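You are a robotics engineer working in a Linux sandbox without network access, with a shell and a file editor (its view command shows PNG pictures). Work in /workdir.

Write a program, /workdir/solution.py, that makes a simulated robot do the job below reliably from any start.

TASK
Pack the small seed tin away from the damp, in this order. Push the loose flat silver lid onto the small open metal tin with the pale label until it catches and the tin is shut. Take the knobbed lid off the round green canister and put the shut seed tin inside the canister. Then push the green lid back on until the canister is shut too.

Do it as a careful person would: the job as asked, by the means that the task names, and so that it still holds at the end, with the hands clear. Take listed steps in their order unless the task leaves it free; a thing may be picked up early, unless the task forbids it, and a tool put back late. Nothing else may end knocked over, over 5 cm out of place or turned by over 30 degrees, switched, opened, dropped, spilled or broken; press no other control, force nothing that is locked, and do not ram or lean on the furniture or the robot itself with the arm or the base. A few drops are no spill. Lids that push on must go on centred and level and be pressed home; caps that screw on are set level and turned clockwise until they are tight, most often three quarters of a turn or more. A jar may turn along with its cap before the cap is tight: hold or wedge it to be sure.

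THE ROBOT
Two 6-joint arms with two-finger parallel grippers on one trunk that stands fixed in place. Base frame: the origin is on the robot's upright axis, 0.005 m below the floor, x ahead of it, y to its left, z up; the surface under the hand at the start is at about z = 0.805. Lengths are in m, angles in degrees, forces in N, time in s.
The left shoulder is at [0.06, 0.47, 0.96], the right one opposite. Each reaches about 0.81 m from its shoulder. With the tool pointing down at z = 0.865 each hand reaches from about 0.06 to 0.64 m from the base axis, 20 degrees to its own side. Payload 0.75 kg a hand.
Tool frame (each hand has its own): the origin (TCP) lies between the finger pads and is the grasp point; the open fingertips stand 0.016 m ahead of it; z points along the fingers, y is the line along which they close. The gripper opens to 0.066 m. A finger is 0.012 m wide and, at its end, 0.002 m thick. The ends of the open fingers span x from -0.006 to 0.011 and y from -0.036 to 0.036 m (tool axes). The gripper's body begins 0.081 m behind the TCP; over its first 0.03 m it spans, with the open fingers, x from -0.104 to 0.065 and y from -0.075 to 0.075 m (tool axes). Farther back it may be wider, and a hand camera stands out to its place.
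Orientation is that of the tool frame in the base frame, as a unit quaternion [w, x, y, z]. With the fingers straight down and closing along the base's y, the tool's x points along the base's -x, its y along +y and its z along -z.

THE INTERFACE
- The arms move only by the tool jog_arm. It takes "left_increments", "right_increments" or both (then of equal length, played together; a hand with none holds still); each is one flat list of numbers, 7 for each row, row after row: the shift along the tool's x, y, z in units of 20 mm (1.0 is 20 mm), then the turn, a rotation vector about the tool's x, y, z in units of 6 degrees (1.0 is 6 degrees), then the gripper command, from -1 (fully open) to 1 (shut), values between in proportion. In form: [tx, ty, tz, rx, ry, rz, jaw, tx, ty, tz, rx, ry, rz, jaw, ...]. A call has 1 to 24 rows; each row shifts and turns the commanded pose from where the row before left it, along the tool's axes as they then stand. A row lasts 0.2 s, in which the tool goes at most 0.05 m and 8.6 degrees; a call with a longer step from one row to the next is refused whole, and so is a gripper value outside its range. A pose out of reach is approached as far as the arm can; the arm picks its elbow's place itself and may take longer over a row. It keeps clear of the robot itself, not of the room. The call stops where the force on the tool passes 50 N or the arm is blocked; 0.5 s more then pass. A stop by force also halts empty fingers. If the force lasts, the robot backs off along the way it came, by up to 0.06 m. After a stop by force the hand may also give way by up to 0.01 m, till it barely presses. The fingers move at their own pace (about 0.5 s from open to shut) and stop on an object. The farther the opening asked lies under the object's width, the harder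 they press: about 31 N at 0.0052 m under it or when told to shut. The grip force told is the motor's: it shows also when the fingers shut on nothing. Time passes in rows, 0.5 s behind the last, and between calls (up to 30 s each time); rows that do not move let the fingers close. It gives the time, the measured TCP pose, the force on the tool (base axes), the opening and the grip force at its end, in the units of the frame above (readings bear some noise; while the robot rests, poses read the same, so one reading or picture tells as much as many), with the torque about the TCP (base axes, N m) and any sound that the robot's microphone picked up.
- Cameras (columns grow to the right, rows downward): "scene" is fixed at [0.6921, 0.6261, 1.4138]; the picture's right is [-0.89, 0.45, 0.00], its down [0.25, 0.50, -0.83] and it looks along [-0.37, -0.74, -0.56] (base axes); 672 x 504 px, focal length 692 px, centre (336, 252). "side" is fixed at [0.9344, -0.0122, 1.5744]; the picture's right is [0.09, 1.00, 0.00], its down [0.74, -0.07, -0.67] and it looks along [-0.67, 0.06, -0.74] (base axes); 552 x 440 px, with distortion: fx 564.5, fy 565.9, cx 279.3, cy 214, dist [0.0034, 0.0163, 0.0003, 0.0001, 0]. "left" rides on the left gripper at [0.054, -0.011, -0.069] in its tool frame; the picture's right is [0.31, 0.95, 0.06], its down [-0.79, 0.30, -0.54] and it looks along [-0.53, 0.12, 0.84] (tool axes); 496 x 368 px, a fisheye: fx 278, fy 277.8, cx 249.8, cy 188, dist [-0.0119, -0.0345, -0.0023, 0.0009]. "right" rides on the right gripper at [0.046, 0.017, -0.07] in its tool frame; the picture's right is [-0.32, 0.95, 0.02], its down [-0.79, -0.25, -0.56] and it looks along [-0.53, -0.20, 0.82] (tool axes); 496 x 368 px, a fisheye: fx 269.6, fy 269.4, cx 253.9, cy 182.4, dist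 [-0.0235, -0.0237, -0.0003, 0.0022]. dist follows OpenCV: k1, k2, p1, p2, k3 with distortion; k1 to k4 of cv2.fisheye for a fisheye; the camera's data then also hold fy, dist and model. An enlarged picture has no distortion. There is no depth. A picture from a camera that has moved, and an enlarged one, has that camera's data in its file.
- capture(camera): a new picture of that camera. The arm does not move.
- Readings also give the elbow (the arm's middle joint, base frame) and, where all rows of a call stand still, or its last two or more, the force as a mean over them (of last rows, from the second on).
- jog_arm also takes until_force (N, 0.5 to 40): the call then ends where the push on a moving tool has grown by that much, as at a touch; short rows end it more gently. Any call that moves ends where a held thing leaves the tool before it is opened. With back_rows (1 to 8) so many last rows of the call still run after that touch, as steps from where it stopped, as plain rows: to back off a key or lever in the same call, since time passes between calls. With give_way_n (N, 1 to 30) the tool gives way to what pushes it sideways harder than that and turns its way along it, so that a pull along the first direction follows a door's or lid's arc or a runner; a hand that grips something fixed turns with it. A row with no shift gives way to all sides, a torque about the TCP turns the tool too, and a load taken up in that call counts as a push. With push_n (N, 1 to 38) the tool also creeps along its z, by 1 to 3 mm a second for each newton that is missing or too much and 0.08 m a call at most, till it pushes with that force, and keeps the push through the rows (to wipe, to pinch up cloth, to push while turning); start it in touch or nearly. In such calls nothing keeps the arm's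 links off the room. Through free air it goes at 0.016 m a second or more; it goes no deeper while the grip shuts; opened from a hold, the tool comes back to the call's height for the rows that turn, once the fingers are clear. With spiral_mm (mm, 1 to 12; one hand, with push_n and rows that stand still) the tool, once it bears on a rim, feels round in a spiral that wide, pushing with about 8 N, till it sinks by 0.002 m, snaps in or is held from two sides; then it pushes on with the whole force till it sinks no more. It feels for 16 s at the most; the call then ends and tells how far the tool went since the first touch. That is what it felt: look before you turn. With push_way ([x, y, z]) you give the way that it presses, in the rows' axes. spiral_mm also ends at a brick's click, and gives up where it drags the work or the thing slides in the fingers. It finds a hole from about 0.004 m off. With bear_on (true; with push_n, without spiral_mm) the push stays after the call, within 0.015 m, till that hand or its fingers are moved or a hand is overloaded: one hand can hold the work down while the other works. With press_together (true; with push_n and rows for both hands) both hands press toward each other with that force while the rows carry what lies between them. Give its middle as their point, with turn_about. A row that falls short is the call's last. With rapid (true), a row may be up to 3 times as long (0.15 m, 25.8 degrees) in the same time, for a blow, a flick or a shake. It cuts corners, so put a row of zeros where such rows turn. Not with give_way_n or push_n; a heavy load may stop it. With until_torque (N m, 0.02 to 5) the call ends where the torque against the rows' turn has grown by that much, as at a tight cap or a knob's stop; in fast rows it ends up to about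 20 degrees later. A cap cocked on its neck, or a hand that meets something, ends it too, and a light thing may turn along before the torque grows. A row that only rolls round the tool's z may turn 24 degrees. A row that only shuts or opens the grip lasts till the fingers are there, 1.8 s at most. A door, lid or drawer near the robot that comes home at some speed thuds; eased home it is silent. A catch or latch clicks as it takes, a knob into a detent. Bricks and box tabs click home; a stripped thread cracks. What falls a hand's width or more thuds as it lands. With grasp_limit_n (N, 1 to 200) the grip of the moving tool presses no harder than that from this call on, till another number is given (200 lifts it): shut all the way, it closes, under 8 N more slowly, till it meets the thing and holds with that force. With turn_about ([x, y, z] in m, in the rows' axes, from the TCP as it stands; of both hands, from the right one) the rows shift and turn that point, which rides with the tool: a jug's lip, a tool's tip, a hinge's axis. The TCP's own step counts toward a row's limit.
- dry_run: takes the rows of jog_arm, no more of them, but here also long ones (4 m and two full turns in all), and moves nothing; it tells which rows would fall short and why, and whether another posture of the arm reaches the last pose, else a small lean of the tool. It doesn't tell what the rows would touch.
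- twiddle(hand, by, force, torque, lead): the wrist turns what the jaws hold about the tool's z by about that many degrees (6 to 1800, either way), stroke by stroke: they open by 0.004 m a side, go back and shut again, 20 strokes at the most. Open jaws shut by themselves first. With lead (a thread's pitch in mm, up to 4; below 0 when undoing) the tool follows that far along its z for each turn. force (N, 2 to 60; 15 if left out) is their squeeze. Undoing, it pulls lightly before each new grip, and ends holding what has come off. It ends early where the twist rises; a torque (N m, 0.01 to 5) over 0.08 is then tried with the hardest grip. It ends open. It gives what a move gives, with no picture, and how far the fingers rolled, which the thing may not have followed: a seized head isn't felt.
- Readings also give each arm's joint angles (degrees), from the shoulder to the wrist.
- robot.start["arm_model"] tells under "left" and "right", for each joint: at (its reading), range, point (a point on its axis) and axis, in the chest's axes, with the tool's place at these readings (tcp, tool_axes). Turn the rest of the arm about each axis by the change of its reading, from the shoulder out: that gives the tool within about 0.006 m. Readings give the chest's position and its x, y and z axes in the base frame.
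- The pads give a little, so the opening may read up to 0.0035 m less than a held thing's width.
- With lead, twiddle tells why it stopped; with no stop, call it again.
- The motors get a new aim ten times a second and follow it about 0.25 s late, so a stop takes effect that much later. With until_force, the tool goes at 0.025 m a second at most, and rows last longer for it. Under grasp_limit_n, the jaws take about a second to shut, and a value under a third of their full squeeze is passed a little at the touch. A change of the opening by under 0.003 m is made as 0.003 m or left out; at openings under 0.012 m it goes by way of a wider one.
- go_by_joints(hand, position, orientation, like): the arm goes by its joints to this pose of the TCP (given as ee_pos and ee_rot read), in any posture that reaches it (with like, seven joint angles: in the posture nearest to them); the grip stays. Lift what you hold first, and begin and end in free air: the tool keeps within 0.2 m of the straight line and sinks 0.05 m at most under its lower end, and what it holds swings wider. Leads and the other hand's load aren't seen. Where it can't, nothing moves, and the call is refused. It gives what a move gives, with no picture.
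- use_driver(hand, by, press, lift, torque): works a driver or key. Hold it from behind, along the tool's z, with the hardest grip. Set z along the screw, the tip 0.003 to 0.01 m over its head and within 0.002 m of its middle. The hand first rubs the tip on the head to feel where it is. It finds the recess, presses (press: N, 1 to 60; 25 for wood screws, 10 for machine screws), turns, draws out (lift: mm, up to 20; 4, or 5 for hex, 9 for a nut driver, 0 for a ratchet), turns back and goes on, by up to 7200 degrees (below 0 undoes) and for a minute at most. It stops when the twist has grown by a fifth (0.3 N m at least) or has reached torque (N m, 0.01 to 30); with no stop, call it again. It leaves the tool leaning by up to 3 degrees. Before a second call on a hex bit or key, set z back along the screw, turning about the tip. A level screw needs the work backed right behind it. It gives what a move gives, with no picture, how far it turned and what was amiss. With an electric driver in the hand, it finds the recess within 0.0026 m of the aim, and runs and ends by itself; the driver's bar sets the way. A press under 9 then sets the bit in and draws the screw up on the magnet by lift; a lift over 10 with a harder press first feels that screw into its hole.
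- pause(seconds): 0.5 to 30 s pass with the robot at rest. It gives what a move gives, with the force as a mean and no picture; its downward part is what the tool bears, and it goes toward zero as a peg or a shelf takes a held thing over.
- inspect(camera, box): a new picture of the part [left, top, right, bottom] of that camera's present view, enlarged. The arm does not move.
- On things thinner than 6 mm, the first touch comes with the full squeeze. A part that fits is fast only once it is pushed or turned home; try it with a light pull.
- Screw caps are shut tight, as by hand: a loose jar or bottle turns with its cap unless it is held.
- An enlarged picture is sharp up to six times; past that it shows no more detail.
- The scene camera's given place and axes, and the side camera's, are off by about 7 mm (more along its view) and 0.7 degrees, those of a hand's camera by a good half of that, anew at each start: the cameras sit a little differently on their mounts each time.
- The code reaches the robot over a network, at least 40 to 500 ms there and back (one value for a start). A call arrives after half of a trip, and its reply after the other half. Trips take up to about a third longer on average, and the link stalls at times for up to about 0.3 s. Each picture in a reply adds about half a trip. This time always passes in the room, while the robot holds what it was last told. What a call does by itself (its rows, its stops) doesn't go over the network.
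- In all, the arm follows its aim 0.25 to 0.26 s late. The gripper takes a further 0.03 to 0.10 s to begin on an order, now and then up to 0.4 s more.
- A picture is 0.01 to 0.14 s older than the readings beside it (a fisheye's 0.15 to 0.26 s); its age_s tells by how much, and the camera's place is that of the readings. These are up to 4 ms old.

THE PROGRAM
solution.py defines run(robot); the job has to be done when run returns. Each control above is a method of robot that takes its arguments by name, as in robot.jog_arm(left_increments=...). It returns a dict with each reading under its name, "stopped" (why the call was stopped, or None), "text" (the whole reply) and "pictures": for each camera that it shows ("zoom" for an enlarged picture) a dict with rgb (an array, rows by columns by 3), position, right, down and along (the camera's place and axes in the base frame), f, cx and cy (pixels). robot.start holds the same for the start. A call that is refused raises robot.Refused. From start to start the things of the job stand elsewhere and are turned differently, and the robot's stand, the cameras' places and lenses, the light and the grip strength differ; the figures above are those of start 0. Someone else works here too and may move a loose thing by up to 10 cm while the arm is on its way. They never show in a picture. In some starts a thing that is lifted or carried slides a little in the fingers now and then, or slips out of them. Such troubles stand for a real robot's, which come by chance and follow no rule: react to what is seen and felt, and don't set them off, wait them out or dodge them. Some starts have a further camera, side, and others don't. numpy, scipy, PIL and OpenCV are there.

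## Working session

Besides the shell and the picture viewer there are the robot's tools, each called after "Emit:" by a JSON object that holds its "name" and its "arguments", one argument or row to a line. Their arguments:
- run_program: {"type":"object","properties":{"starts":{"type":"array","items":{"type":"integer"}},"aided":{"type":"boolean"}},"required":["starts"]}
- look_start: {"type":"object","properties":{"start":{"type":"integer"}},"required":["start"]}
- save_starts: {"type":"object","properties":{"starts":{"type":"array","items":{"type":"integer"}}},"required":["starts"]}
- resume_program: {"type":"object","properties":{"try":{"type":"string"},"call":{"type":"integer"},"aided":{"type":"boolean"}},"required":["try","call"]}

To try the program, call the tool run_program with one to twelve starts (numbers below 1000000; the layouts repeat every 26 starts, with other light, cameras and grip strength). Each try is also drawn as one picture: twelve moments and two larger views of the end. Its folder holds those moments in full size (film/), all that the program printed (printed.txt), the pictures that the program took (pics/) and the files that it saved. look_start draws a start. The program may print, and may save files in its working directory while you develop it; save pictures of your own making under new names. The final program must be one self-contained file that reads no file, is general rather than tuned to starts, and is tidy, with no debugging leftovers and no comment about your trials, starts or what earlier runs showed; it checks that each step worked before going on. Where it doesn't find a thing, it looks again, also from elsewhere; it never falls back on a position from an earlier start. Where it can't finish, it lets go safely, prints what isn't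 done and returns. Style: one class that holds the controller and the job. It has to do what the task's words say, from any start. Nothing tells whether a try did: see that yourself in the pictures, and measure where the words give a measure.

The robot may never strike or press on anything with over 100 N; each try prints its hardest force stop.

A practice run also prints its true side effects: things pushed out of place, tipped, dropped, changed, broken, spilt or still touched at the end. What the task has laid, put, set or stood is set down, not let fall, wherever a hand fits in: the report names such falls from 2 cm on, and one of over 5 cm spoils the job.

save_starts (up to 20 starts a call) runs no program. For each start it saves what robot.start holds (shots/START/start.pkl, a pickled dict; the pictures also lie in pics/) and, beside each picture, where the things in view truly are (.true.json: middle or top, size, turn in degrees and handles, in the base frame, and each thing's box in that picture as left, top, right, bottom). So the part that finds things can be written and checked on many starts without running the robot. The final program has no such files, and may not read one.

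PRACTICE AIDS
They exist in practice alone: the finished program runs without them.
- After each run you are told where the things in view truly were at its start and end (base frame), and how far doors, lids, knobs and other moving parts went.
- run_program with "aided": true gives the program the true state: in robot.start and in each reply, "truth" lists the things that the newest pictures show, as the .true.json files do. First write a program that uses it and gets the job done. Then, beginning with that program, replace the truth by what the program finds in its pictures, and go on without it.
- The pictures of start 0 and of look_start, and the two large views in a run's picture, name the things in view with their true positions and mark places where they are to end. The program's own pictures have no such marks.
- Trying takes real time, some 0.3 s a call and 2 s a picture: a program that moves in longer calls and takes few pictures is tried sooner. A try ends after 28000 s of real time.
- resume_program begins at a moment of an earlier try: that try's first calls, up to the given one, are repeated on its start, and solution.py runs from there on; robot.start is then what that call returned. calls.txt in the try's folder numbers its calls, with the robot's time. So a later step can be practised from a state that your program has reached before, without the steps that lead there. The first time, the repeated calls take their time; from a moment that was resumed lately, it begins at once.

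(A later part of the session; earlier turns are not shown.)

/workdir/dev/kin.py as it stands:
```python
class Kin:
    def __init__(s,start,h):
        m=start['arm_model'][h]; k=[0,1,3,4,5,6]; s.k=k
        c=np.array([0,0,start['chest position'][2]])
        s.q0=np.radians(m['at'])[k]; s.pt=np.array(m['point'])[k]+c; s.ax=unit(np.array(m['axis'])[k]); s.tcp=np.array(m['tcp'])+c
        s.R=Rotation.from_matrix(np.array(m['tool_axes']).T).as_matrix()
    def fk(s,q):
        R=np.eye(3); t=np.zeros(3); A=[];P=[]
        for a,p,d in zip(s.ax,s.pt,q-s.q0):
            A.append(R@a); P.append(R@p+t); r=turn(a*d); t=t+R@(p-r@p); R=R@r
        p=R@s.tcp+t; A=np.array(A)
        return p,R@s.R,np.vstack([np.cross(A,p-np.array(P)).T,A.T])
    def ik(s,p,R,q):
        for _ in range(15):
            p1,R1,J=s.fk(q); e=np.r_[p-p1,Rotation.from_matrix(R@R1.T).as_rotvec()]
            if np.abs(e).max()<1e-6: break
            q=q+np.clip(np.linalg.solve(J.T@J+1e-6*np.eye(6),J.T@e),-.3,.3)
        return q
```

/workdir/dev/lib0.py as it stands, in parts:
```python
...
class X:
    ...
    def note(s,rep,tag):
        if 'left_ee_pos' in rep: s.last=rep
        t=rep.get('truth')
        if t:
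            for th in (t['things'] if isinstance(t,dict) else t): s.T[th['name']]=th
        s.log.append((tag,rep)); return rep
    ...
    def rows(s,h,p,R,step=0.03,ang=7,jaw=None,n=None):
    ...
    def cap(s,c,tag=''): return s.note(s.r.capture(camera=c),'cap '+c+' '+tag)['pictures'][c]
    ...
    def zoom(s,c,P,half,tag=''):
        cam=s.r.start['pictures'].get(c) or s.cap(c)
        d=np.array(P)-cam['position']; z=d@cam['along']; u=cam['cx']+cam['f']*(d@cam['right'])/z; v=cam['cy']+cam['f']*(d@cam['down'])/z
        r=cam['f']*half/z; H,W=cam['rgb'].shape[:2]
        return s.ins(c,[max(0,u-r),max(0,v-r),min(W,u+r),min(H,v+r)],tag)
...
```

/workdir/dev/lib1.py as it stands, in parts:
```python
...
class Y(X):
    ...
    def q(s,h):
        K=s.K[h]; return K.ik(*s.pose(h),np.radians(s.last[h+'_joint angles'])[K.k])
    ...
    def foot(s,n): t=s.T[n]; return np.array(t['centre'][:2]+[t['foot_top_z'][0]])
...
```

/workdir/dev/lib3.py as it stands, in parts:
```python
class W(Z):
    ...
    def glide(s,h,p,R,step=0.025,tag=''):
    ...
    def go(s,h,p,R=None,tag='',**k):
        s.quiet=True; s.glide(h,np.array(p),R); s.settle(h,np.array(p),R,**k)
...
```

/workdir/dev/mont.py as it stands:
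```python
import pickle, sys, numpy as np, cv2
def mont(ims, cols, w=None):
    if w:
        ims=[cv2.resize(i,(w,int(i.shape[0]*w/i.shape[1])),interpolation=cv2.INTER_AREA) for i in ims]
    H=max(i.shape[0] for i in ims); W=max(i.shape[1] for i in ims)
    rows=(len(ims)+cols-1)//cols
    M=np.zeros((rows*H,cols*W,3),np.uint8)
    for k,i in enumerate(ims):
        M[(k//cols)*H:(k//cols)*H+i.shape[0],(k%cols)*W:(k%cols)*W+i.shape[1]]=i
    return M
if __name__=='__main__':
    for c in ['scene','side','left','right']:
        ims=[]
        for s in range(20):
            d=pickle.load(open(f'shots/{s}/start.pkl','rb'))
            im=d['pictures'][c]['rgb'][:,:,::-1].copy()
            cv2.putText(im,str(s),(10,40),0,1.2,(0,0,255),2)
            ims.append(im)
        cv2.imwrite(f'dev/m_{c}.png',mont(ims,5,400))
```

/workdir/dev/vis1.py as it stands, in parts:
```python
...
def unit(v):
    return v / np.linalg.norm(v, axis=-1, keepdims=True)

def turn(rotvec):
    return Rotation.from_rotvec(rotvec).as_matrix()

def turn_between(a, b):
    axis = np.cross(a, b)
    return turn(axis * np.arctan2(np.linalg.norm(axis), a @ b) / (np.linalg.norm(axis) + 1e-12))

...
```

```bash
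cd /workdir/dev; cat res.py e6.py e7.py dbg.py mm.py
```

```text
def run(robot):
    log=pickle.load(open(f'/workdir/runs/{TRY}/log.pkl','rb')); print('keys',[k for k in robot.start if not k.startswith(('left_','right_'))])
    st=dict(log[0][1]); cmd={}
    for t,r in log[:CALL+1]:
        if 'cmd' in r: cmd[r['cmd'][0]]=r['cmd'][1]; last=r
    st.update({k:v for k,v in last.items() if k!='pictures'}); robot.start=st
    x=W(robot); x.cmd.update(cmd); x.old=log
    try: exp(x)
    finally: x.save()
def exp(x):
    def look(a,b,z=0.05,half=0.05):
        x.zoom('scene',x.foot(b)+[0,0,z],half); A,B=x.T[a],x.T[b]; print('      rel',np.round((x.foot(a)-x.foot(b))*1000),'tilts',A['tilt'],B['tilt'],'base',x.foot(b))
    def intool(f): p,Rm=f.tool; a=Rm.T@(f.place-p); u=Rm.T@f.up; print('in tool',np.round(a*1000,1),np.round(np.degrees(u[:2]),1)); return a,u
    def held(h,shape,a,u,mid,half): p,Rm=x.pose(h); return intool(x.see(h,shape,p+Rm@a,Rm@u,mid=mid,half=half,rng=(.006,)*3))
    for c in ('scene','side'):
        if c in x.r.start['pictures']:
            for n,z,hf in (('marigold seed tin',.03,.06),('tin lid',.006,.05),('storage tin',.06,.09)):
                if n in x.T: x.zoom(c,x.foot(n)+[0,0,z],hf,'cal '+n)
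    h='right'; x.calib(h)
    ft,T,lean=find(x,h,'marigold seed tin',TIN,0.058,0.1,half=0.04); R=aim(h,T,lean); print('lean',lean)
    E=R.T@turn_between(UP,ft.up)@R; RT=R@E
    x.go(h,ft.place+0.09*ft.up,RT,tol=0.002,tz=0.004); ft=x.see(h,TIN,ft.place,ft.up,mid=0.058,half=0.04,rng=(.006,)*3)
    fl,L,_=find(x,h,'tin lid',LID2,0.012,0.1,lean,E,half=0.045,tilt=1); R=aim(h,L,lean)@E; up=R@aim(h,L,lean).T@UP
    G=lambda: fl.place+up*(0.0025+0.005*np.sin(np.radians(lean)))-R@[0.003,0,0.0158]
    x.go(h,G()+0.02*up,R); fl=x.see(h,LID2,fl.place,up,mid=0.006,half=0.042,tilt=1,rng=(.006,)*3)
    x.lower(h,G(),R); a,u=intool(x.see(h,LID2,fl.place,up,mid=0.006,half=0.042,tilt=1,rng=(.003,)*3))
    x.grip(h,1,'grip'); x.go(h,L+[0,0,0.12],R,n=0); a,u=held(h,LID2,a,u,.006,.042)
    R=turn_between(RT@u,ft.up)@RT; P=ft.place+0.058*ft.up-R@a; lk=lambda: look('tin lid','marigold seed tin')
    x.go(h,P+[0,0,0.035],R,n=0); x.go(h,P+[0,0,0.005],R); lk()
    x.lower(h,P,R,below=0.015); lk(); x.press(h,[8,14,20,26,32],a,lk)
    x.grip(h,-1,'open'); x.go(h,P+[0,0,0.05],R,n=0); lk(); x.hview(h,T+[0,0,0.05]); x.go(h,np.array([0.3,-0.3,1.02]),aim(h,[0.3,-0.3]),n=0)
    h='left'; x.calib(h); lk=lambda: look('lid','storage tin',0.07,0.1)
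    fc,C,lean=find(x,h,'storage tin',CAN2,0.115,0.17,half=0.07); R=aim(h,C,lean); print('lean',lean); E=R.T@turn_between(UP,fc.up)@R; RC=R@E
    G=lambda: fc.place+0.115*fc.up-RC@[0.003,0,0.006]
    x.go(h,G()+0.02*fc.up,RC,n=0); fc=x.see(h,CAN2,fc.place,fc.up,mid=0.1,half=0.06,rng=(.006,)*3)
    x.go(h,G(),RC); fc=x.see(h,CAN2,fc.place,fc.up,mid=0.1,half=0.06,rng=(.003,)*3); a,u=intool(fc); x.grip(h,1,'grip knob'); lk()
    x.go(h,G()+0.04*fc.up,RC,n=0); lk(); a,u=held(h,GLID,a,u,.1,.06)
    S=C+[0,0.13,0]; R=aim(h,S,lean)@E; Q=G()+S-C; x.go(h,Q+[0,0,.04],R,n=0); x.go(h,Q-[0,0,.066],R,n=0); x.lower(h,Q-[0,0,.076],R,below=0.015); lk(); x.grip(h,-1,'open')
    x.go(h,Q-[0,0,.04],R,n=0); x.see(h,GLID,S-[0,0,.076],fc.up,mid=0.1,half=0.06); x.go(h,Q+[0,0,.04],R,n=0)
    x.go(h,G()+0.02*fc.up,RC,n=0); fo=x.see(h,OPEN,fc.place,fc.up,mid=0.09,half=0.06)
    l2=max(lean,lean_for(h,x.foot('marigold seed tin'),0.15)); print('lean',l2)
    fs,T,_=find(x,h,'marigold seed tin',SHUT,0.06,0.1,l2,E,half=0.045); R=turn_between(UP,fs.up)@aim(h,T,l2)
    GT=lambda: fs.place+fs.up*0.052-R@[0.003,0,0.0158]
    x.go(h,GT()+0.018*fs.up,R); fs=x.see(h,SHUT,fs.place,fs.up,mid=0.05,half=0.045,rng=(.006,)*3); x.lower(h,GT(),R); a2,u2=intool(x.see(h,SHUT,fs.place,fs.up,mid=0.05,half=0.045,rng=(.003,)*3))
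    lt=lambda: look('marigold seed tin','storage tin',0.09,0.1)
    x.grip(h,1,'grip tin'); x.go(h,GT()+[0,0,.105],R,n=0); look('tin lid','marigold seed tin'); a2,u2=held(h,SHUT,a2,u2,.05,.045)
    R=aim(h,C,l2)@E; R=turn_between(R@u2,fo.up)@R; P=fo.place-R@a2; x.go(h,P+0.105*fo.up,R,tol=0.002); lt(); x.hview(h)
    x.go(h,P+0.03*fo.up,R,tol=0.002); lt(); x.hview(h); x.lower(h,P,R,below=0.005); lt(); x.hview(h)
    x.grip(h,-0.9,'open'); lt(); x.go(h,P+0.08*fo.up,R,n=0); lt(); x.grip(h,-1); print(x.T['tin lid'])
    x.go(h,G()+0.01*fc.up,RC,n=0); fo=x.see(h,OPEN,fc.place,fc.up,mid=0.09,half=0.06)
    R=aim(h,S,lean)@E; x.go(h,Q+[0,0,.02],R,n=0); x.go(h,Q-[0,0,.05],R,n=0); fg=x.see(h,GLID,S-[0,0,.076],fc.up,mid=0.1,half=0.06)
    x.go(h,fg.place+0.115*fg.up-R@[0.003,0,0.006],R); x.grip(h,1,'grip knob'); x.go(h,Q+[0,0,.04],R,n=0); a,u=held(h,GLID,a,u,.1,.06)
    R=turn_between(RC@u,fc.up)@RC; P=fo.place+0.09*fo.up-R@(a+0.076*u)
    x.go(h,P+0.025*fc.up,R,n=0); x.go(h,P+0.005*fc.up,R); lk(); x.lower(h,P,R,below=0.018); lk(); x.press(h,[8,14,20,26,32],a+0.09*u,lk)
    x.grip(h,-1,'open'); x.go(h,P+[0,0,0.03],R,n=0); lk()
TRY,CALL='011_start17',191
def exp(x):
    h='left'
    def lk(tag=''):
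        a,b='lid','storage tin'; x.zoom('scene',x.foot(b)+[0,0,.07],0.07); A,B=x.T[a],x.T[b]; print(tag,'      rel',np.round((x.foot(a)-x.foot(b))*1000),A['centre'],A['foot_top_z'],'tilts',A['tilt'],B['tilt'],'base',x.foot(b))
    x.cap('scene'); lk(); x.grip(h,1); p,R=x.pose(h)
    for F in (0,4,10,20,30):
        if F: x.press(h,[F],cb=lk); lk()
        x.go(h,p+[0,0,0.007],R,n=0); lk('pulled'); x.go(h,p-[0,0,.001],R,n=0); lk('down')
import pickle, json, numpy as np, cv2
from mont import mont
np.set_printoptions(precision=4, suppress=True, linewidth=200)
from scipy.spatial.transform import Rotation as Rot
def q2R(q): return Rot.from_quat([q[1],q[2],q[3],q[0]]).as_matrix()
def draw(V,view,items,size=400,crop=True,text=''):
    allp=[]
    for shape,place,up in items:
        F=V.turn_between(V.UP,up); P,T,seen,idx=V.outline(shape,(view.eye-place)@F,0.004); allp.append(V.project(view,P[seen]@F.T+place))
    H,W=view.image.shape[:2]
    if crop and allp:
        U=np.vstack(allp); c=(U.min(0)+U.max(0))/2; r=(U.max(0)-U.min(0)).max()*0.6
    else: c=np.array([W/2,H/2]); r=max(W,H)/2
    k=size/(2*r); M=np.array([[k,0,size/2-k*c[0]],[0,k,size/2-k*c[1]]])
    src=np.clip(getattr(view,'rgb',view.image),0,255).astype(np.uint8)[:,:,::-1].copy(); src[view.clear==0,0]=120
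    im=cv2.warpAffine(src,M,(size,size),flags=cv2.INTER_CUBIC)
    for U in allp:
        for u in U: cv2.circle(im,tuple(int(np.clip(a*16,-1e6,1e6)) for a in (u-c)*k+size/2),16,(0,0,255),-1,cv2.LINE_AA,4)
    cv2.putText(im,text,(3,13),0,0.45,(255,255,255),3); cv2.putText(im,text,(3,13),0,0.45,(200,0,0),1)
    return im
import sys, cv2, glob, os
sys.path.insert(0,'/workdir/dev')
from mont import mont
# usage: mm.py cols width files...
cols=int(sys.argv[1]); w=int(sys.argv[2]); ims=[]
for f in sys.argv[3:]:
    im=cv2.imread(f); im=cv2.resize(im,(w,int(im.shape[0]*w/im.shape[1])),interpolation=cv2.INTER_AREA); cv2.putText(im,os.path.basename(f)[:-4],(4,14),0,0.5,(0,0,255),1); ims.append(im)
cv2.imwrite('/workdir/dev/v.png',mont(ims,cols))
```

```bash
cd /workdir; cat runs/011_start17/printed.txt | cut -c1-260 | head -60; cat runs/011_start17/calls.txt | cut -c1-100 | head -90; ls runs/011_start17; nproc; python3 -c "import mujoco" 
```

```text
mount [-3.0394 -1.3697  3.6014] 0.97
settled [2.6] [ 2.6 -0.2  0.7] [0.1 0.3 0.4]
settled [2.2] [ 1.9 -1.2 -2.4] [0.2 0.1 0.3]
see  0.49 [0.4071 0.0004 0.8008] [-1.5 -0.8] 0.62 at mid [ 0.4056 -0.0004  0.8588]
lean 5
settled [2.6 2. ] [1.7 1.  2.2] [0.2 0.  0.2]
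see  0.6 [0.4071 0.0005 0.8009] [-1.4 -0.8] 0.72 at mid [ 0.4057 -0.0004  0.8589]
settled [1.8] [-1.8 -0.4  3.3] [-0.4  0.4 -0.1]
settled [0.5] [-0.4 -0.3  2.4] [-0.2  0.   0. ]
see  0.5 [ 0.428  -0.2339  0.8005] [0.5 0.4] 0.76 at mid [ 0.4281 -0.2338  0.8125]
settled [1.2 1.8 0.8 0.8 0.3] [-0.1  0.3 -0.5] [ 0.2 -0.2 -0.1]
see  0.5 [ 0.4278 -0.2337  0.8005] [0.3 0.3] 0.83 at mid [ 0.4278 -0.2337  0.8065]
lower (-0.4,0.0,18.1|5) (0.2,0.2,16.0|6) (0.2,0.4,14.1|6) (-0.4,-1.4,10.1|5) (0.8,-1.7,7.5|4) (-0.1,-0.6,5.0|4) (-0.8,0.1,2.0|4) (-0.7,0.3,0.1|3)
see  0.49 [ 0.4277 -0.2337  0.8003] [-0.   0.1] 0.83 at mid [ 0.4277 -0.2337  0.8063]
in tool [ 2.9 -0.3 19.5] [-6.3 -0.8]
grip t=39 r p=[ 0.4294 -0.2319  0.8194] p-c=[-1.4  0.4  3.6] rot=[0.3 0.2 0.1] F=[-12.1, -8.4, 2.8] w=0.058 g=32.9  
settled [2.6] [-1.9 -1.8  0.6] [-0.2 -0.2 -0.1]
see  0.71 [ 0.4255 -0.2361  0.9001] [-0.2 -0.2] 0.87 at mid [ 0.4255 -0.2361  0.9061]
in tool [ 2.7  0.1 19.5] [-6.1 -0.7]
settled [2.] [ 0.9 -1.7 -1.5] [0.1 0.2 0.3]
settled [0.7 0.7 1.4 1.4 1.3 0.6] [-0.5  0.4 -1.8] [ 0.1 -0.3  0.1]
      rel [-1. -1. 63.] tilts 1 0 base [ 0.406 -0.001  0.799]
lower (0.0,-0.1,1.0|6) (1.0,-0.8,-1.3|11) (0.9,-0.5,-1.2|4) (0.5,-0.3,-1.2|7)
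      rel [ 0. -2. 58.] tilts 2 1 base [ 0.406 -0.001  0.799]
press 8 t=60 r p=[ 0.4046 -0.0006  0.8769] p-c=[ 3.4  6.2 19.2] rot=[ 2.4 -1.2  0. ] F=[-6.1, -7.7, 9.7] w=0.058 g=32.9  
      rel [ 0. -2. 58.] tilts 1 2 base [ 0.405 -0.001  0.799]
press 14 t=62 r p=[ 0.4045 -0.0011  0.8769] p-c=[ 6.4  9.  29.5] rot=[ 3.3 -2.2 -0.2] F=[9.7, 10.6, 19.8] w=0.058 g=32.4  
      rel [-1. -1. 58.] tilts 1 2 base [ 0.405 -0.002  0.799]
press 20 t=64 r p=[ 0.4044 -0.0016  0.8767] p-c=[ 9.5 12.  39.4] rot=[ 4.7 -2.9 -0.5] F=[9.2, 10.8, 23.3] w=0.058 g=32.7  
      rel [ 0. -1. 57.] tilts 2 2 base [ 0.404 -0.002  0.799]
press 26 t=65 r p=[ 0.3994 -0.0023  0.8717] p-c=[ 7.9 14.9 44.4] rot=[ 5.1 -2.9 -0.3] F=[3.9, 2.5, 13.5] w=0.058 g=32.7  
      rel [ 0.  0. 48.] tilts 0 0 base [ 0.399 -0.006  0.799]
press 32 t=67 r p=[ 0.3985 -0.0055  0.8621] p-c=[10.4 15.5 44.7] rot=[ 5.1 -3.6 -0.2] F=[10.7, 15.1, 27.1] w=0.0573 g=30.5  
      rel [ 1.  0. 48.] tilts 0 0 base [ 0.398 -0.006  0.799]
relax t=69 r p=[ 0.4025 -0.0035  0.8659] p-c=[ -3.5  -3.1 -11.5] rot=[-1.3  1.  -0.1] F=[-7.5, -9.6, -4.1] w=0.0573 g=31.4  
open t=70 r p=[ 0.4038 -0.0019  0.8683] p-c=[-2.2 -1.5 -9.1] rot=[-0.9  0.7 -0.2] F=[-8.9, -12.5, -4.8] w=0.0659 g=0.1  
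settled [1.5] [-0.6 -1.4 -4. ] [ 0.6 -0.1  0.1]
      rel [ 0.  0. 49.] tilts 0 0 base [ 0.406 -0.003  0.799]
settled [2.2] [ 0.4 -2.2  4.1] [-0.7  0.7  0.1]
mount [3.9238 0.7853 2.5091] 0.65
settled [1.4] [-0.8  1.2  0.1] [-0.4  0.3 -0. ]
settled [1.6] [-0.4  1.6 -0.8] [-0.5  0.1  0.1]
see  0.44 [0.4051 0.132  0.7983] [-2.   1.5] 0.8 at mid [0.4011 0.135  0.9132]
lean 0
settled [1.5] [1.3 0.7 1.3] [-0.2  0.   0.1]
see  0.56 [0.4044 0.1322 0.7987] [-2.1  1.5] 0.81 at mid [0.4007 0.1348 0.8986]
settled [1.5 0.3] [-0.  -0.3 -0.8] [-0.1 -0.   0.1]
see  0.51 [0.4034 0.1333 0.7985] [-1.9  1.4] 0.9 at mid [0.4    0.1357 0.8985]
in tool [  3.8   0.5 120.3] [-0.  0.]
grip knob t=93 l p=[0.4021 0.1332 0.9177] p-c=[ 2.  -0.2  5.6] rot=[-0.2 -0.4 -0. ] F=[2.1, -0.3, 3.6] w=0.0193 g=32.8  
      rel [ 0.  0. 76.] tilts 0 0 base [0.401 0.141 0.799]
!! None pop
settled [1.8] [0.2 1.8 0.4] [-0.2  0.2  0.1]
      rel [  0.   2. 118.] tilts 0 0 base [0.399 0.143 0.799]
see  0.42 [0.4008 0.1367 0.841 ] [-1.4  1.4] 0.83 at mid [0.3984 0.1392 0.9409]
in tool [  4.6  -0.9 118.9] [-0.5  0.7]
settled [2.2] [0.  2.2 0.9] [-0.   0.4  0.1]
settled [0.3] [-0.3 -0.   0.9] [0.1 0.2 0.1]
lower (-0.8,-0.3,7.4|3) (-0.6,-0.3,4.7|1) (-1.3,0.1,2.0|3) (-1.0,0.1,-1.0|4) (0.8,-0.5,-1.7|11) (1.0,-0.5,-1.8|18) (1.0,-0.5,-1.9|17)
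      rel [  0. 126.   0.] tilts 0 0 base [0.399 0.143 0.799]
1 0.2 s inspect
2 0.7 s inspect
3 1.1 s inspect
4 1.6 s inspect
5 2.0 s inspect
6 2.5 s inspect
7 2.9 s capture
8 3.6 s capture
9 8.2 s jog_arm
10 9.6 s jog_arm
11 9.9 s inspect
12 11.6 s jog_arm
13 12.8 s jog_arm
14 13.1 s inspect
15 13.6 s capture
16 17.8 s jog_arm
17 19.8 s jog_arm
18 20.1 s inspect
19 21.8 s jog_arm
20 22.9 s jog_arm
21 24.2 s jog_arm
22 25.4 s jog_arm
23 26.6 s jog_arm
24 26.9 s inspect
25 28.3 s jog_arm
26 29.5 s jog_arm
27 30.7 s jog_arm
28 31.9 s jog_arm
29 33.1 s jog_arm
30 34.3 s jog_arm
31 35.5 s jog_arm
32 36.7 s jog_arm
33 37.0 s inspect
34 39.0 s jog_arm
35 41.2 s jog_arm
36 41.5 s inspect
37 45.8 s jog_arm
38 47.2 s jog_arm
39 48.4 s jog_arm
40 49.6 s jog_arm
41 50.8 s jog_arm
42 52.0 s jog_arm
43 53.2 s jog_arm
44 53.5 s inspect
45 54.9 s jog_arm
46 56.1 s jog_arm
47 57.3 s jog_arm
48 58.5 s jog_arm
49 58.8 s inspect
50 60.2 s jog_arm
51 60.5 s inspect
52 61.8 s jog_arm
53 62.1 s inspect
54 63.5 s jog_arm
55 63.8 s inspect
56 65.2 s jog_arm
57 65.5 s inspect
58 66.8 s jog_arm
59 67.1 s inspect
60 68.7 s jog_arm
61 70.5 s jog_arm
62 72.3 s jog_arm
63 72.6 s inspect
64 73.1 s inspect
65 78.2 s jog_arm
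66 78.5 s capture
67 79.3 s capture
68 83.2 s jog_arm
69 84.8 s jog_arm
70 85.0 s inspect
71 86.9 s jog_arm
72 87.2 s inspect
73 88.9 s jog_arm
74 90.1 s jog_arm
75 90.4 s inspect
76 92.8 s jog_arm
77 93.1 s inspect
78 94.9 s jog_arm
79 95.2 s inspect
80 95.7 s inspect
81 98.5 s jog_arm
82 100.9 s jog_arm
83 102.1 s jog_arm
84 103.3 s jog_arm
85 104.5 s jog_arm
86 105.7 s jog_arm
87 106.9 s jog_arm
88 108.2 s jog_arm
89 109.4 s jog_arm
90 109.7 s inspect
calls.txt
film
film.png
log.pkl
pics
printed.txt
solution.py
2
```

```bash
cd /workdir; cat runs/012_start17/printed.txt | cut -c1-260 | head -60; cat dev/mont.py; cat shots/0/pics/*scene.true.json | head -80
```

```text
keys ['stopped', 'text', 'time_s', "left joints allow a turn about the tool's z of", 'chest position', 'chest axes', 'truth', 'pictures', 'arm_model']
       rel [ 0.  1. 77.] [0.397, 0.147, 0.898] [0.876, 0.92] tilts 0 0 base [0.397 0.146 0.799]
 t=238 l p=[0.3973 0.1361 0.9319] p-c=[-0.2  0.8  2.1] rot=[ 0.2  0.1 -0.3] F=[-6.1, 6.0, 0.9] w=0.0181 g=33.3  
settled [0.9] [ 0.1  0.9 -0.4] [-0.4  0.  -0. ]
pulled       rel [ 0.  0. 83.] [0.396, 0.146, 0.905] [0.882, 0.928] tilts 1 0 base [0.396 0.146 0.799]
settled [1.] [0.7 0.7 1.4] [-0.   0.3  0.1]
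down       rel [ 1.  0. 76.] [0.397, 0.146, 0.899] [0.875, 0.922] tilts 1 0 base [0.396 0.146 0.799]
press 4 t=243 l p=[0.3973 0.1373 0.9312] p-c=[ 2.1 -2.6  8.9] rot=[-0.9 -0.9  0. ] F=[3.4, -3.9, 6.9] w=0.0178 g=32.5  ['heard: snap']
       rel [ 0.  0. 75.] [0.396, 0.147, 0.897] [0.874, 0.92] tilts 1 0 base [0.396 0.147 0.799]
relax t=244 l p=[0.3971 0.1376 0.9312] p-c=[-0.9  0.8 -1.1] rot=[0.2 0.2 0.1] F=[-8.7, 7.0, -3.5] w=0.0178 g=33.3  ['heard: pop']
       rel [ 0.  0. 75.] [0.396, 0.147, 0.897] [0.874, 0.92] tilts 1 0 base [0.396 0.147 0.799]
settled [1.5] [ 0.2  1.5 -0.7] [-0.2  0.2  0.3]
pulled       rel [ 0.  0. 82.] [0.396, 0.147, 0.904] [0.881, 0.927] tilts 1 0 base [0.396 0.147 0.799]
settled [1.3] [0.5 1.2 1.3] [-0.   0.3  0.3]
down       rel [ 0. -1. 77.] [0.396, 0.146, 0.899] [0.876, 0.922] tilts 1 0 base [0.396 0.147 0.799]
press 10 t=249 l p=[0.3974 0.1378 0.9309] p-c=[ 5.1 -4.2 16. ] rot=[-1.6 -1.9 -0.1] F=[13.1, -12.5, 19.3] w=0.0178 g=33.1  ['heard: snap']
       rel [ 0.  0. 75.] [0.396, 0.147, 0.897] [0.874, 0.92] tilts 1 0 base [0.396 0.147 0.799]
relax t=251 l p=[0.3973 0.1379 0.9311] p-c=[-0.5  0.6 -1.1] rot=[0.1 0.1 0. ] F=[-3.1, 3.4, 1.6] w=0.0178 g=33.0  
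       rel [ 0.  0. 75.] [0.396, 0.147, 0.897] [0.874, 0.92] tilts 1 0 base [0.396 0.147 0.799]
!! None pop
settled [1.5] [-0.8  1.3 -1.2] [-0.3  0.2  0.2]
pulled       rel [-1. -1. 82.] [0.395, 0.147, 0.904] [0.881, 0.927] tilts 1 0 base [0.396 0.148 0.799]
settled [2.] [0.4 2.  1.5] [-0.2  0.2 -0.2]
down       rel [ 0.  0. 77.] [0.396, 0.147, 0.899] [0.876, 0.921] tilts 1 0 base [0.396 0.147 0.799]
press 20 t=256 l p=[0.3973 0.1384 0.9307] p-c=[ 9.7 -7.1 27.5] rot=[-3.  -3.5 -0.1] F=[11.5, -9.7, 23.0] w=0.0178 g=33.1  ['heard: snap']
       rel [-1.  0. 76.] [0.395, 0.147, 0.897] [0.875, 0.92] tilts 1 0 base [0.396 0.147 0.799]
relax t=258 l p=[0.3972 0.1382 0.9329] p-c=[-0.5  0.1  0.5] rot=[0.1 0.2 0.1] F=[-13.1, 12.6, -4.0] w=0.0178 g=33.1  ['heard: pop']
       rel [ 0.  0. 78.] [0.396, 0.147, 0.899] [0.877, 0.922] tilts 1 0 base [0.396 0.147 0.799]
settled [2.3] [ 0.3  2.3 -1.5] [-0.6 -0.1 -0. ]
pulled       rel [ 0.  1. 82.] [0.396, 0.148, 0.903] [0.881, 0.926] tilts 1 0 base [0.396 0.147 0.799]
settled [1.8] [0.6 1.7 1.6] [-0.1  0.3  0.1]
down       rel [ 1.  0. 77.] [0.397, 0.147, 0.899] [0.876, 0.921] tilts 1 0 base [0.396 0.147 0.799]
press 30 t=264 l p=[0.3977 0.1389 0.9306] p-c=[14.9 -9.4 39.2] rot=[-4.  -4.7 -0.2] F=[15.6, -14.4, 33.6] w=0.0178 g=32.8  ['heard: snap']
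       rel [ 0.  0. 76.] [0.396, 0.148, 0.897] [0.875, 0.919] tilts 0 0 base [0.396 0.148 0.799]
relax t=265 l p=[0.3975 0.1387 0.9312] p-c=[-0.4  0.9 -1.3] rot=[-0.1  0.4  0.1] F=[-8.3, 7.3, -2.7] w=0.0178 g=32.4  
       rel [ 0.  0. 76.] [0.396, 0.148, 0.897] [0.875, 0.919] tilts 0 0 base [0.396 0.148 0.799]
!! None pop
settled [1.9] [ 0.9  1.7 -0.9] [-0.4  0.   0.1]
pulled       rel [ 1. -1. 83.] [0.397, 0.147, 0.904] [0.882, 0.927] tilts 1 0 base [0.396 0.148 0.799]
settled [2.2] [0.8 2.  0.8] [-0.1  0.3  0.1]
down       rel [ 1.  0. 76.] [0.397, 0.147, 0.898] [0.875, 0.92] tilts 1 0 base [0.396 0.147 0.799]
import pickle, sys, numpy as np, cv2
def mont(ims, cols, w=None):
    if w:
        ims=[cv2.resize(i,(w,int(i.shape[0]*w/i.shape[1])),interpolation=cv2.INTER_AREA) for i in ims]
    H=max(i.shape[0] for i in ims); W=max(i.shape[1] for i in ims)
    rows=(len(ims)+cols-1)//cols
    M=np.zeros((rows*H,cols*W,3),np.uint8)
    for k,i in enumerate(ims):
        M[(k//cols)*H:(k//cols)*H+i.shape[0],(k%cols)*W:(k%cols)*W+i.shape[1]]=i
    return M
if __name__=='__main__':
    for c in ['scene','side','left','right']:
        ims=[]
        for s in range(20):
            d=pickle.load(open(f'shots/{s}/start.pkl','rb'))
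            im=d['pictures'][c]['rgb'][:,:,::-1].copy()
            cv2.putText(im,str(s),(10,40),0,1.2,(0,0,255),2)
            ims.append(im)
        cv2.imwrite(f'dev/m_{c}.png',mont(ims,5,400))
{"time_s": 0.0, "things": [{"name": "marigold seed tin", "centre": [0.548, -0.152, 0.834], "size": [0.054, 0.054, 0.058], "yaw": 11.0, "tilt": 0, "foot_top_z": [0.805, 0.863], "box": [168, 262, 212, 319]}, {"name": "storage tin", "centre": [0.526, 0.196, 0.85], "size": [0.096, 0.096, 0.09], "yaw": 8.0, "tilt": 0, "foot_top_z": [0.805, 0.895], "box": [259, 450, 356, 504]}, {"name": "lid", "centre": [0.526, 0.196, 0.903], "size": [0.101, 0.101, 0.044], "yaw": 8.0, "tilt": 0, "foot_top_z": [0.881, 0.925], "handles": [[0.526, 0.196, 0.92]], "box": [255, 388, 358, 479]}, {"name": "tin lid", "centre": [0.451, -0.155, 0.811], "size": [0.06, 0.058, 0.013], "yaw": -57.0, "tilt": 0, "foot_top_z": [0.805, 0.818], "box": [236, 268, 277, 299]}]}
```

```bash
cd /workdir; python3 -c "
import pickle,glob
for f in sorted(glob.glob('runs/*/log.pkl')):
    log=pickle.load(open(f,'rb'))
    for i,(t,r) in enumerate(log):
        if 'heard' in r or 'heard' in r['text']: print(f,i,t,r.get('heard'))
"; tail -30 runs/011_start17/printed.txt | cut -c1-250; python3 - <<'E'
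import pickle
log=pickle.load(open('/workdir/runs/011_start17/log.pkl','rb'))
print(log[58][1]['text'][:2500]); print(log[59][1]['text'][:1000])
E
```

```text
runs/004_start0/log.pkl 26 jog grip pop
runs/011_start17/log.pkl 78 jog  pop
runs/012_start17/log.pkl 8 jog press 4 snap
runs/012_start17/log.pkl 10 jog relax pop
runs/012_start17/log.pkl 16 jog press 10 snap
runs/012_start17/log.pkl 20 jog  pop
runs/012_start17/log.pkl 24 jog press 20 snap
runs/012_start17/log.pkl 26 jog relax pop
runs/012_start17/log.pkl 32 jog press 30 snap
runs/012_start17/log.pkl 36 jog  pop
{'name': 'tin lid', 'centre': [0.404, 0.145, 0.858], 'size': [0.06, 0.058, 0.013], 'yaw': -115.0, 'tilt': 0, 'foot_top_z': [0.852, 0.865]}
settled [1.6] [0.8 1.4 1.4] [-0.3  0.3  0.1]
see  0.63 [0.3999 0.1402 0.8012] [-2.9 -1.6] 0.64 at mid [0.3954 0.1377 0.891 ]
settled [1.4] [0.5 1.3 2. ] [0.3 0.2 0.1]
settled [0.9] [0.5 0.8 2. ] [0.3 0.3 0.1]
see  0.47 [0.4056 0.2623 0.7227] [-2.8  1. ] 0.82 at mid [0.4007 0.264  0.8226]
settled [1.7 0.8 1.3 1.1 1.3 1.3 1.  1. ] [-0.9 -0.4 -0.9] [-0.5 -0.6  0.5]
grip knob t=199 l p=[0.4017 0.2618 0.8429] p-c=[-0.8 -0.4  2.2] rot=[-0.4 -0.  -0.1] F=[-6.4, 3.3, 2.9] w=0.0191 g=32.7  
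settled [1.2] [-0.9 -0.8 -1.4] [-0.3 -0.4  0.4]
see  0.44 [0.4002 0.2622 0.8395] [-1.5  1.8] 0.77 at mid [0.3976 0.2653 0.9395]
in tool [  3.8  -1.6 118.7] [0.1 1.1]
settled [1.4] [ 1.3  0.6 -0.8] [-0.3  0.2 -0.1]
settled [1.2 0.8 0.7 0.7 0.7 0.5] [0.3 0.4 2. ] [-0.3 -0.6 -0. ]
      rel [-2. -1. 99.] tilts 1 0 base [0.397 0.145 0.799]
lower (1.0,-0.1,6.6|6) (0.2,1.3,2.8|6) (0.3,0.6,0.1|6) (-0.1,-0.4,-0.5|7) (0.0,-0.4,-2.6|6) (0.6,-0.2,-3.9|14) (0.9,-0.1,-4.0|16) (1.1,-0.0,-4.1|13)
      rel [-1. -1. 87.] tilts 2 1 base [0.397 0.145 0.799]
press 8 t=224 l p=[0.3981 0.1363 0.9293] p-c=[ 5.2 -3.1 14.3] rot=[-1.2 -1.7 -0.4] F=[9.4, -9.6, 15.3] w=0.0191 g=33.4  
      rel [-1. -1. 87.] tilts 2 2 base [0.398 0.146 0.798]
press 14 t=226 l p=[0.3984 0.1369 0.9288] p-c=[ 8.1 -4.1 21.1] rot=[-1.8 -2.7 -0.5] F=[11.1, -10.0, 22.5] w=0.0191 g=32.7  
      rel [-1.  0. 86.] tilts 2 2 base [0.398 0.146 0.798]
press 20 t=227 l p=[0.3978 0.1378 0.9285] p-c=[10.3 -4.8 27.9] rot=[-2.4 -3.9 -0.7] F=[7.0, -6.7, 23.7] w=0.0191 g=33.5  
      rel [-1.  1. 86.] tilts 3 2 base [0.398 0.146 0.798]
press 26 t=229 l p=[0.3976 0.1382 0.9283] p-c=[12.9 -6.2 34.8] rot=[-3.  -4.7 -0.8] F=[6.1, -4.5, 25.7] w=0.0191 g=33.6  
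      rel [-1.  0. 85.] tilts 3 3 base [0.397 0.147 0.798]
press 32 t=231 l p=[0.3969 0.139  0.9271] p-c=[15.1 -7.2 40.6] rot=[-3.4 -5.4 -0.9] F=[13.6, -12.0, 36.4] w=0.0195 g=33.6  
      rel [-1.  0. 82.] tilts 4 3 base [0.397 0.148 0.798]
relax t=232 l p=[0.3967 0.137  0.9304] p-c=[-0.8  1.7  0.6] rot=[ 0.2  0.1 -0.3] F=[-11.9, 12.1, -4.4] w=0.0193 g=33.0  
open t=235 l p=[0.3974 0.1361 0.9319] p-c=[-0.1  0.8  2.1] rot=[ 0.2  0.1 -0.3] F=[-4.9, 5.5, 0.2] w=0.0659 g=0.0  
settled [1.5] [ 1.1  1.  -1.3] [-0.3  0.2  0.2]
      rel [ 0.  1. 77.] tilts 0 0 base [0.397 0.146 0.799]
time_s: 66.8
left_ee_pos: [0.3021, 0.1862, 1.1128]
left_ee_rot: [-0.003, 0.0, 1.0, 0.004]
left_contact_force: [-1.2, 0.9, -1.8]
left_ft_torque: [-0.09, 0.09, 0.0]
left_grip_width: 0.0659
left_finger_force: 0.0
left_joint angles: [49.6, 4.1, 0.0, 74.9, -0.1, 101.7, 49.5]
left_elbow: [0.1119, 0.409, 1.255]
right_ee_pos: [0.3985, -0.0055, 0.8621]
right_ee_rot: [0.044, -0.449, 0.893, 0.016]
right_contact_force: [10.7, 15.1, 27.1]
right_ft_torque: [0.15, -0.17, -0.02]
right_grip_width: 0.0573
right_finger_force: 30.5
right_joint angles: [54.1, 47.7, 0.0, 53.3, -0.6, 73.8, 0.8]
right_elbow: [0.213, -0.2581, 1.118]
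right joints allow a turn about the tool's z of: [170.0, -170.0]
chest position: [-0.0001, -0.0, 0.9599]
chest axes: [[1.0, 0.0, 0.0003], [0.0, 1.0, -0.0001], [-0.0003, 0.0001, 1.0]]
5.86 times; it has an f, cx and cy of its own
```

```bash
cd /workdir; ls runs/011_start17/pics | grep png | tr '\n' ' '; cd runs/011_start17/pics; python3 /workdir/dev/mm.py 4 420 $(ls *.png | tail -8)
```

```text
000_left.png 000_right.png 000_scene.png 000_side.png 001_zoom.png 002_zoom.png 003_zoom.png 004_zoom.png 005_zoom.png 006_zoom.png 007_right.png 008_scene.png 012_zoom.png 015_zoom.png 016_scene.png 020_zoom.png 027_zoom.png 038_zoom.png 041_zoom.png 051_zoom.png 057_zoom.png 059_zoom.png 062_zoom.png 064_zoom.png 066_zoom.png 068_zoom.png 074_zoom.png 075_zoom.png 078_left.png 079_scene.png 083_zoom.png 085_zoom.png 089_zoom.png 091_zoom.png 093_zoom.png 095_zoom.png 107_zoom.png 111_zoom.png 115_zoom.png 116_scene.png 119_zoom.png 130_zoom.png 140_zoom.png 144_zoom.png 145_zoom.png 148_zoom.png 149_left.png 152_zoom.png 153_left.png 165_zoom.png 166_left.png 168_zoom.png 171_zoom.png 174_zoom.png 177_zoom.png 190_zoom.png 199_zoom.png 209_zoom.png 211_zoom.png 213_zoom.png 215_zoom.png 217_zoom.png 220_zoom.png 224_zoom.png 
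```

View /workdir/dev/v.png

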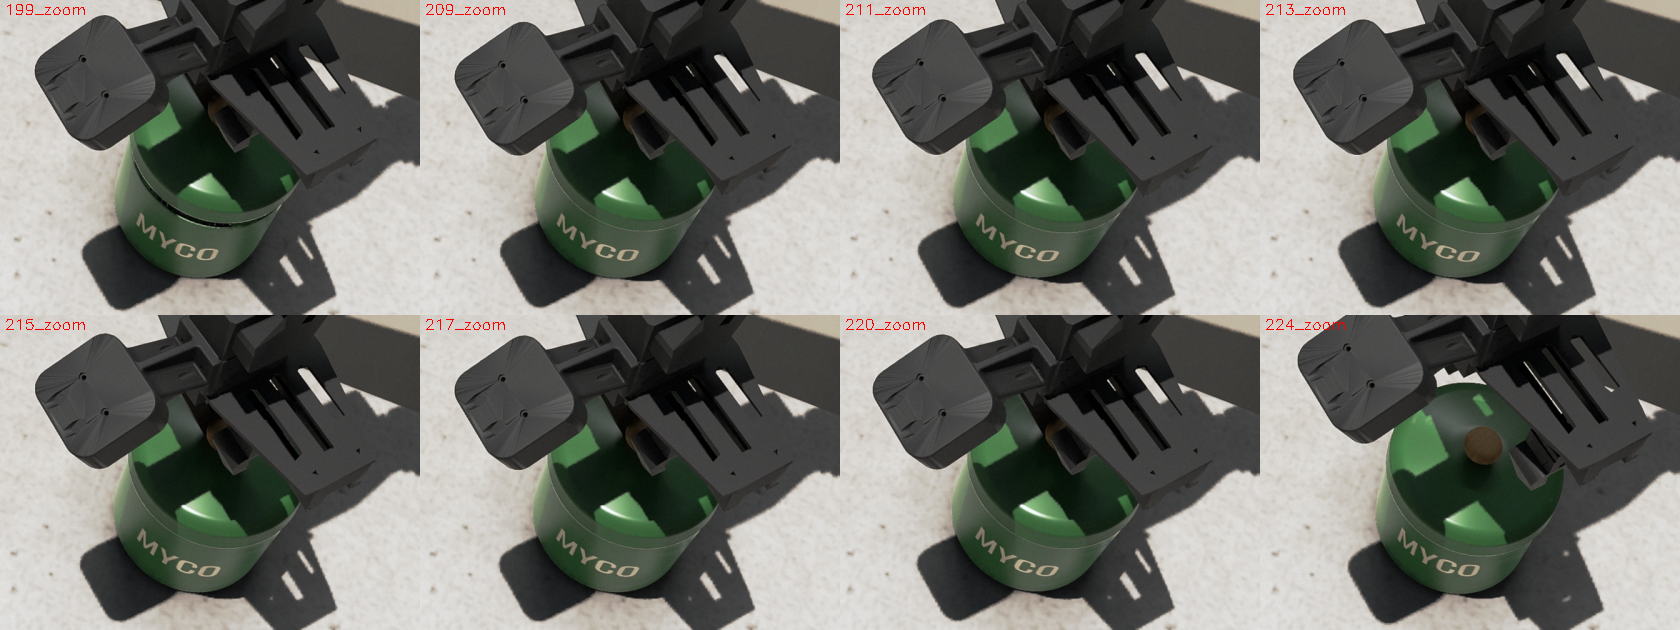

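```bash
cd /workdir/dev; cat > lib4.py <<'E'
def follow(s,h,poses,tag='',gain=12,hold=1):
    K=s.K[h]; q=s.q(h); lag=np.clip(K.ik(*s.cmd[h],q)-q,s.lagn[h],s.lagp[h]); rows=[]
    for p,R in poses:
        qn=K.ik(p,R,q); dq=qn-q; q=qn
        lag=np.clip(lag+gain*dq,s.lagn[h],s.lagp[h]); pc,Rc,_=K.fk(q+lag); rows+=s.rows(h,pc,Rc,step=0.048,ang=8.4); s.cmd[h]=(pc,Rc)
    rows+=[[0]*6+[s.jaw[h]]]*hold
    for i in range(0,len(rows),24):
        rep=s.note(s.r.jog_arm(**{h+'_increments':[float(v) for r in rows[i:i+24] for v in r]}),'jog '+tag)
        if rep['stopped'] or 'heard' in rep: print('!!',rep['stopped'],rep.get('heard'))
    rep['cmd']=(h,s.cmd[h])
def keys(pts):
    out=[]
    for (a,_),(b,n) in zip(pts,pts[1:]):
        out+=[np.array(a)+(np.array(b)-np.array(a))*i/n for i in range(1,n+1)]
    return out
E
cat > e8.py <<'E'
TRY,CALL='011_start17',44
def exp(x):
    h='right'; A,B='tin lid','marigold seed tin'
    place,up=x.old[14][1]['fit']; rim0=place+0.058*up; T0=np.array([0.406,-0.001,0.799])
    pl,ul=x.old[36][1]['fit']; p,Rm=x.old[36][1]['view']['tool']; a=Rm.T@(pl-p); u=Rm.T@ul
    R0=x.pose(h)[1]; R0=turn_between(R0@u,up)@R0; ey=unit(np.cross(R0[:,0],up)); ex=np.cross(up,ey); print(ex,ey,R0[:,1])
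    def lk(tag):
        x.zoom('side',x.foot(B)+[0,0,.045],0.05); r=(x.foot(A)-x.foot(B))*1000; b=(x.foot(B)-T)*1000; p,R=x.pose(h); m=(p+R@a-rim)*1000
        print(f"  {tag}: rel x{r@ex:.1f} y{r@ey:.1f} zc{(x.T[A]['centre'][2]-0.799)*1000-6.5-58:.1f} tilts {x.T[A]['tilt']} {x.T[B]['tilt']} base {b@ex:.1f} {b@ey:.1f} | read {m@ex:.1f} {m@ey:.1f} {m@up:.1f} Fz {x.last[h+'_contact_force'][2]}")
    def pose(k):
        R=turn(np.cross(up,ex)*np.radians(k[2]))@R0; return rim+0.001*(k[0]*ex+k[1]*up)-R@a,R
    x.cap('scene'); x.quiet=True
    for err in ((0,0),(2,0),(-2,0),(0,2),(0,-2),(2,2),(-2,-2)):
        T=x.foot(B); rim=rim0+T-T0+0.001*(err[0]*ex+err[1]*ey); rim[2]=rim0[2]; print('err',err)
        x.go(h,*pose((5,10,12)),tol=0.001,n=3); lk('hover')
        follow(x,h,[pose(k) for k in keys([((5,10,12),0),((4,-2,11),6)])]); lk('down')
        follow(x,h,[pose(k) for k in keys([((4,-2,11),0),((-3,-3,9),6)])]); lk('drag')
        follow(x,h,[pose(k) for k in keys([((-3,-3,9),0),((-4,-6,0),8)])]); lk('level')
        follow(x,h,[pose(k) for k in keys([((-4,-6,0),0),((-1,-7,0),3)])]); lk('back')
        p,R=x.pose(h); x.glide(h,p+0.02*up,R,step=0.005); lk('off')
E
cat lib0.py vis1.py kin.py lib1.py lib2.py lib3.py lib4.py res.py e8.py > ../solution.py
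```

```text
(no output)
```

Emit:
{"name": "resume_program", "arguments": {
  "try": "011_start17",
  "call": 44,
  "aided": true
}}

```text
start 17: the program ran to its end; ended at 175 s after 96 calls; force stops 0; side effects: seed tin/cap is still touched; picture: runs/013_start17/film.png
truly, at the start (base frame, m): marigold seed tin middle [0.406, -0.001, 0.828], turned -64.0 degrees; storage tin middle [0.401, 0.141, 0.844], turned 81.0 degrees; lid middle [0.401, 0.141, 0.897], turned 81.0 degrees; tin lid middle [0.428, -0.234, 0.806], turned -150.0 degrees; grow bag rim middle [0.501, 0.567, 0.992]
truly, at the end (base frame, m): marigold seed tin middle [0.43, 0.018, 0.828], turned -76.0 degrees; storage tin middle [0.401, 0.141, 0.844], turned 81.0 degrees; tin lid middle [0.43, 0.016, 0.885], turned -128.0 degrees; lid middle [0.401, 0.141, 0.897], turned 81.0 degrees; mycorrhizae pouch middle [0.769, -0.118, 0.853], turned -126.0 degrees; pouch top middle [0.825, -0.16, 0.926]; grow bag rim middle [0.501, 0.567, 0.992]
-4.5 tilts 3 0 base -4.8 -1.4 | read -4.9 -0.5 -6.2 Fz -1.8
  back: rel x-0.5 y-1.1 zc-7.5 tilts 2 1 base -2.8 -0.4 | read -1.0 -0.3 -9.2 Fz -0.6
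  off: rel x-1.7 y-0.7 zc8.5 tilts 2 0 base -2.0 -1.0 | read -1.6 -0.7 7.0 Fz -9.2
err (0, 2)
settled [2.3 1. ] [ 0.9 -0.4  1.2] [ 0.4  0.1 -0.1]
  hover: rel x5.5 y-1.0 zc12.5 tilts 14 0 base 0.0 0.0 | read 4.8 -1.1 11.2 Fz -8.8
  down: rel x6.5 y-0.1 zc-2.5 tilts 13 0 base 0.0 0.0 | read 5.5 -1.0 -3.3 Fz -0.5
  drag: rel x1.5 y-0.1 zc-1.5 tilts 12 1 base -3.6 0.2 | read -3.0 -1.1 -3.4 Fz -0.4
  level: rel x-1.5 y-0.6 zc-1.5 tilts 3 2 base -4.2 -0.6 | read -5.5 -2.5 -2.9 Fz 0.4
  back: rel x-0.1 y-0.4 zc-1.5 tilts 3 2 base -4.2 -0.6 | read -4.1 -2.2 -3.1 Fz 1.7
  off: rel x0.3 y-1.2 zc14.5 tilts 2 0 base -4.2 -0.6 | read -3.2 -2.5 12.8 Fz -8.0
err (0, -2)
settled [0.8] [-0.4 -0.7  0.2] [ 0.3  0.1 -0.1]
  hover: rel x6.6 y-3.0 zc11.5 tilts 14 0 base 0.0 0.0 | read 5.9 -0.1 10.2 Fz -1.2
  down: rel x5.4 y-3.1 zc0.5 tilts 14 0 base 0.0 0.0 | read 4.4 -0.0 -0.3 Fz 2.5
  drag: rel x3.2 y-2.7 zc0.5 tilts 12 0 base -5.6 -0.8 | read -3.0 -0.3 -0.6 Fz 2.4
  level: rel x0.7 y-1.0 zc-0.5 tilts 3 2 base -7.0 -1.0 | read -5.5 1.1 -2.2 Fz 1.1
  back: rel x1.5 y-1.6 zc-0.5 tilts 3 0 base -6.2 -1.6 | read -4.0 -0.2 -2.4 Fz 2.7
  off: rel x1.9 y-2.4 zc16.5 tilts 3 0 base -6.2 -1.6 | read -3.9 -1.3 15.0 Fz -8.1
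err (2, 2)
settled [2.4 0.4] [0.3 0.2 0.8] [ 0.3  0.1 -0.1]
  hover: rel x6.7 y0.6 zc12.5 tilts 15 0 base 0.0 0.0 | read 4.7 -0.2 10.8 Fz -7.8
  down: rel x8.7 y-0.5 zc-1.5 tilts 14 1 base -1.4 -0.2 | read 4.4 -1.6 -2.9 Fz 1.3
  drag: rel x7.3 y-0.7 zc-1.5 tilts 12 0 base -7.8 -0.5 | read -2.8 -1.3 -3.3 Fz 1.8
  level: rel x6.3 y-0.2 zc-0.5 tilts 4 0 base -10.0 -0.1 | read -5.8 -1.5 -2.2 Fz 3.7
  back: rel x6.3 y-0.1 zc-0.5 tilts 4 0 base -9.2 -0.7 | read -4.7 -1.3 -2.4 Fz 3.3
  off: rel x5.8 y-0.4 zc17.5 tilts 4 0 base -9.2 -0.7 | read -5.2 -1.5 15.9 Fz -7.2
err (-2, -2)
settled [2.  1.9 2.5 1.1] [ 1.1 -0.3  0.3] [ 0.1 -0.   0.1]
  hover: rel x3.2 y-4.2 zc11.5 tilts 15 0 base 0.0 0.0 | read 4.6 -1.1 10.3 Fz -1.3
  down: rel x3.4 y-4.2 zc3.5 tilts 14 0 base -2.2 0.4 | read 2.8 -0.7 2.6 Fz 4.8
  drag: rel x1.7 y-1.5 zc-1.5 tilts 12 0 base -7.8 -0.5 | read -4.8 1.2 -0.6 Fz 2.5
  level: rel x0.1 y-1.8 zc-0.5 tilts 4 1 base -9.2 -0.7 | read -7.1 0.4 -2.4 Fz 2.6
  back: rel x0.9 y-2.4 zc-0.5 tilts 4 1 base -7.8 -0.5 | read -4.9 0.6 -2.2 Fz 2.9
  off: rel x-0.4 y-2.0 zc21.5 tilts 5 0 base -8.4 -1.3 | read -7.1 -0.5 20.0 Fz -5.5
```

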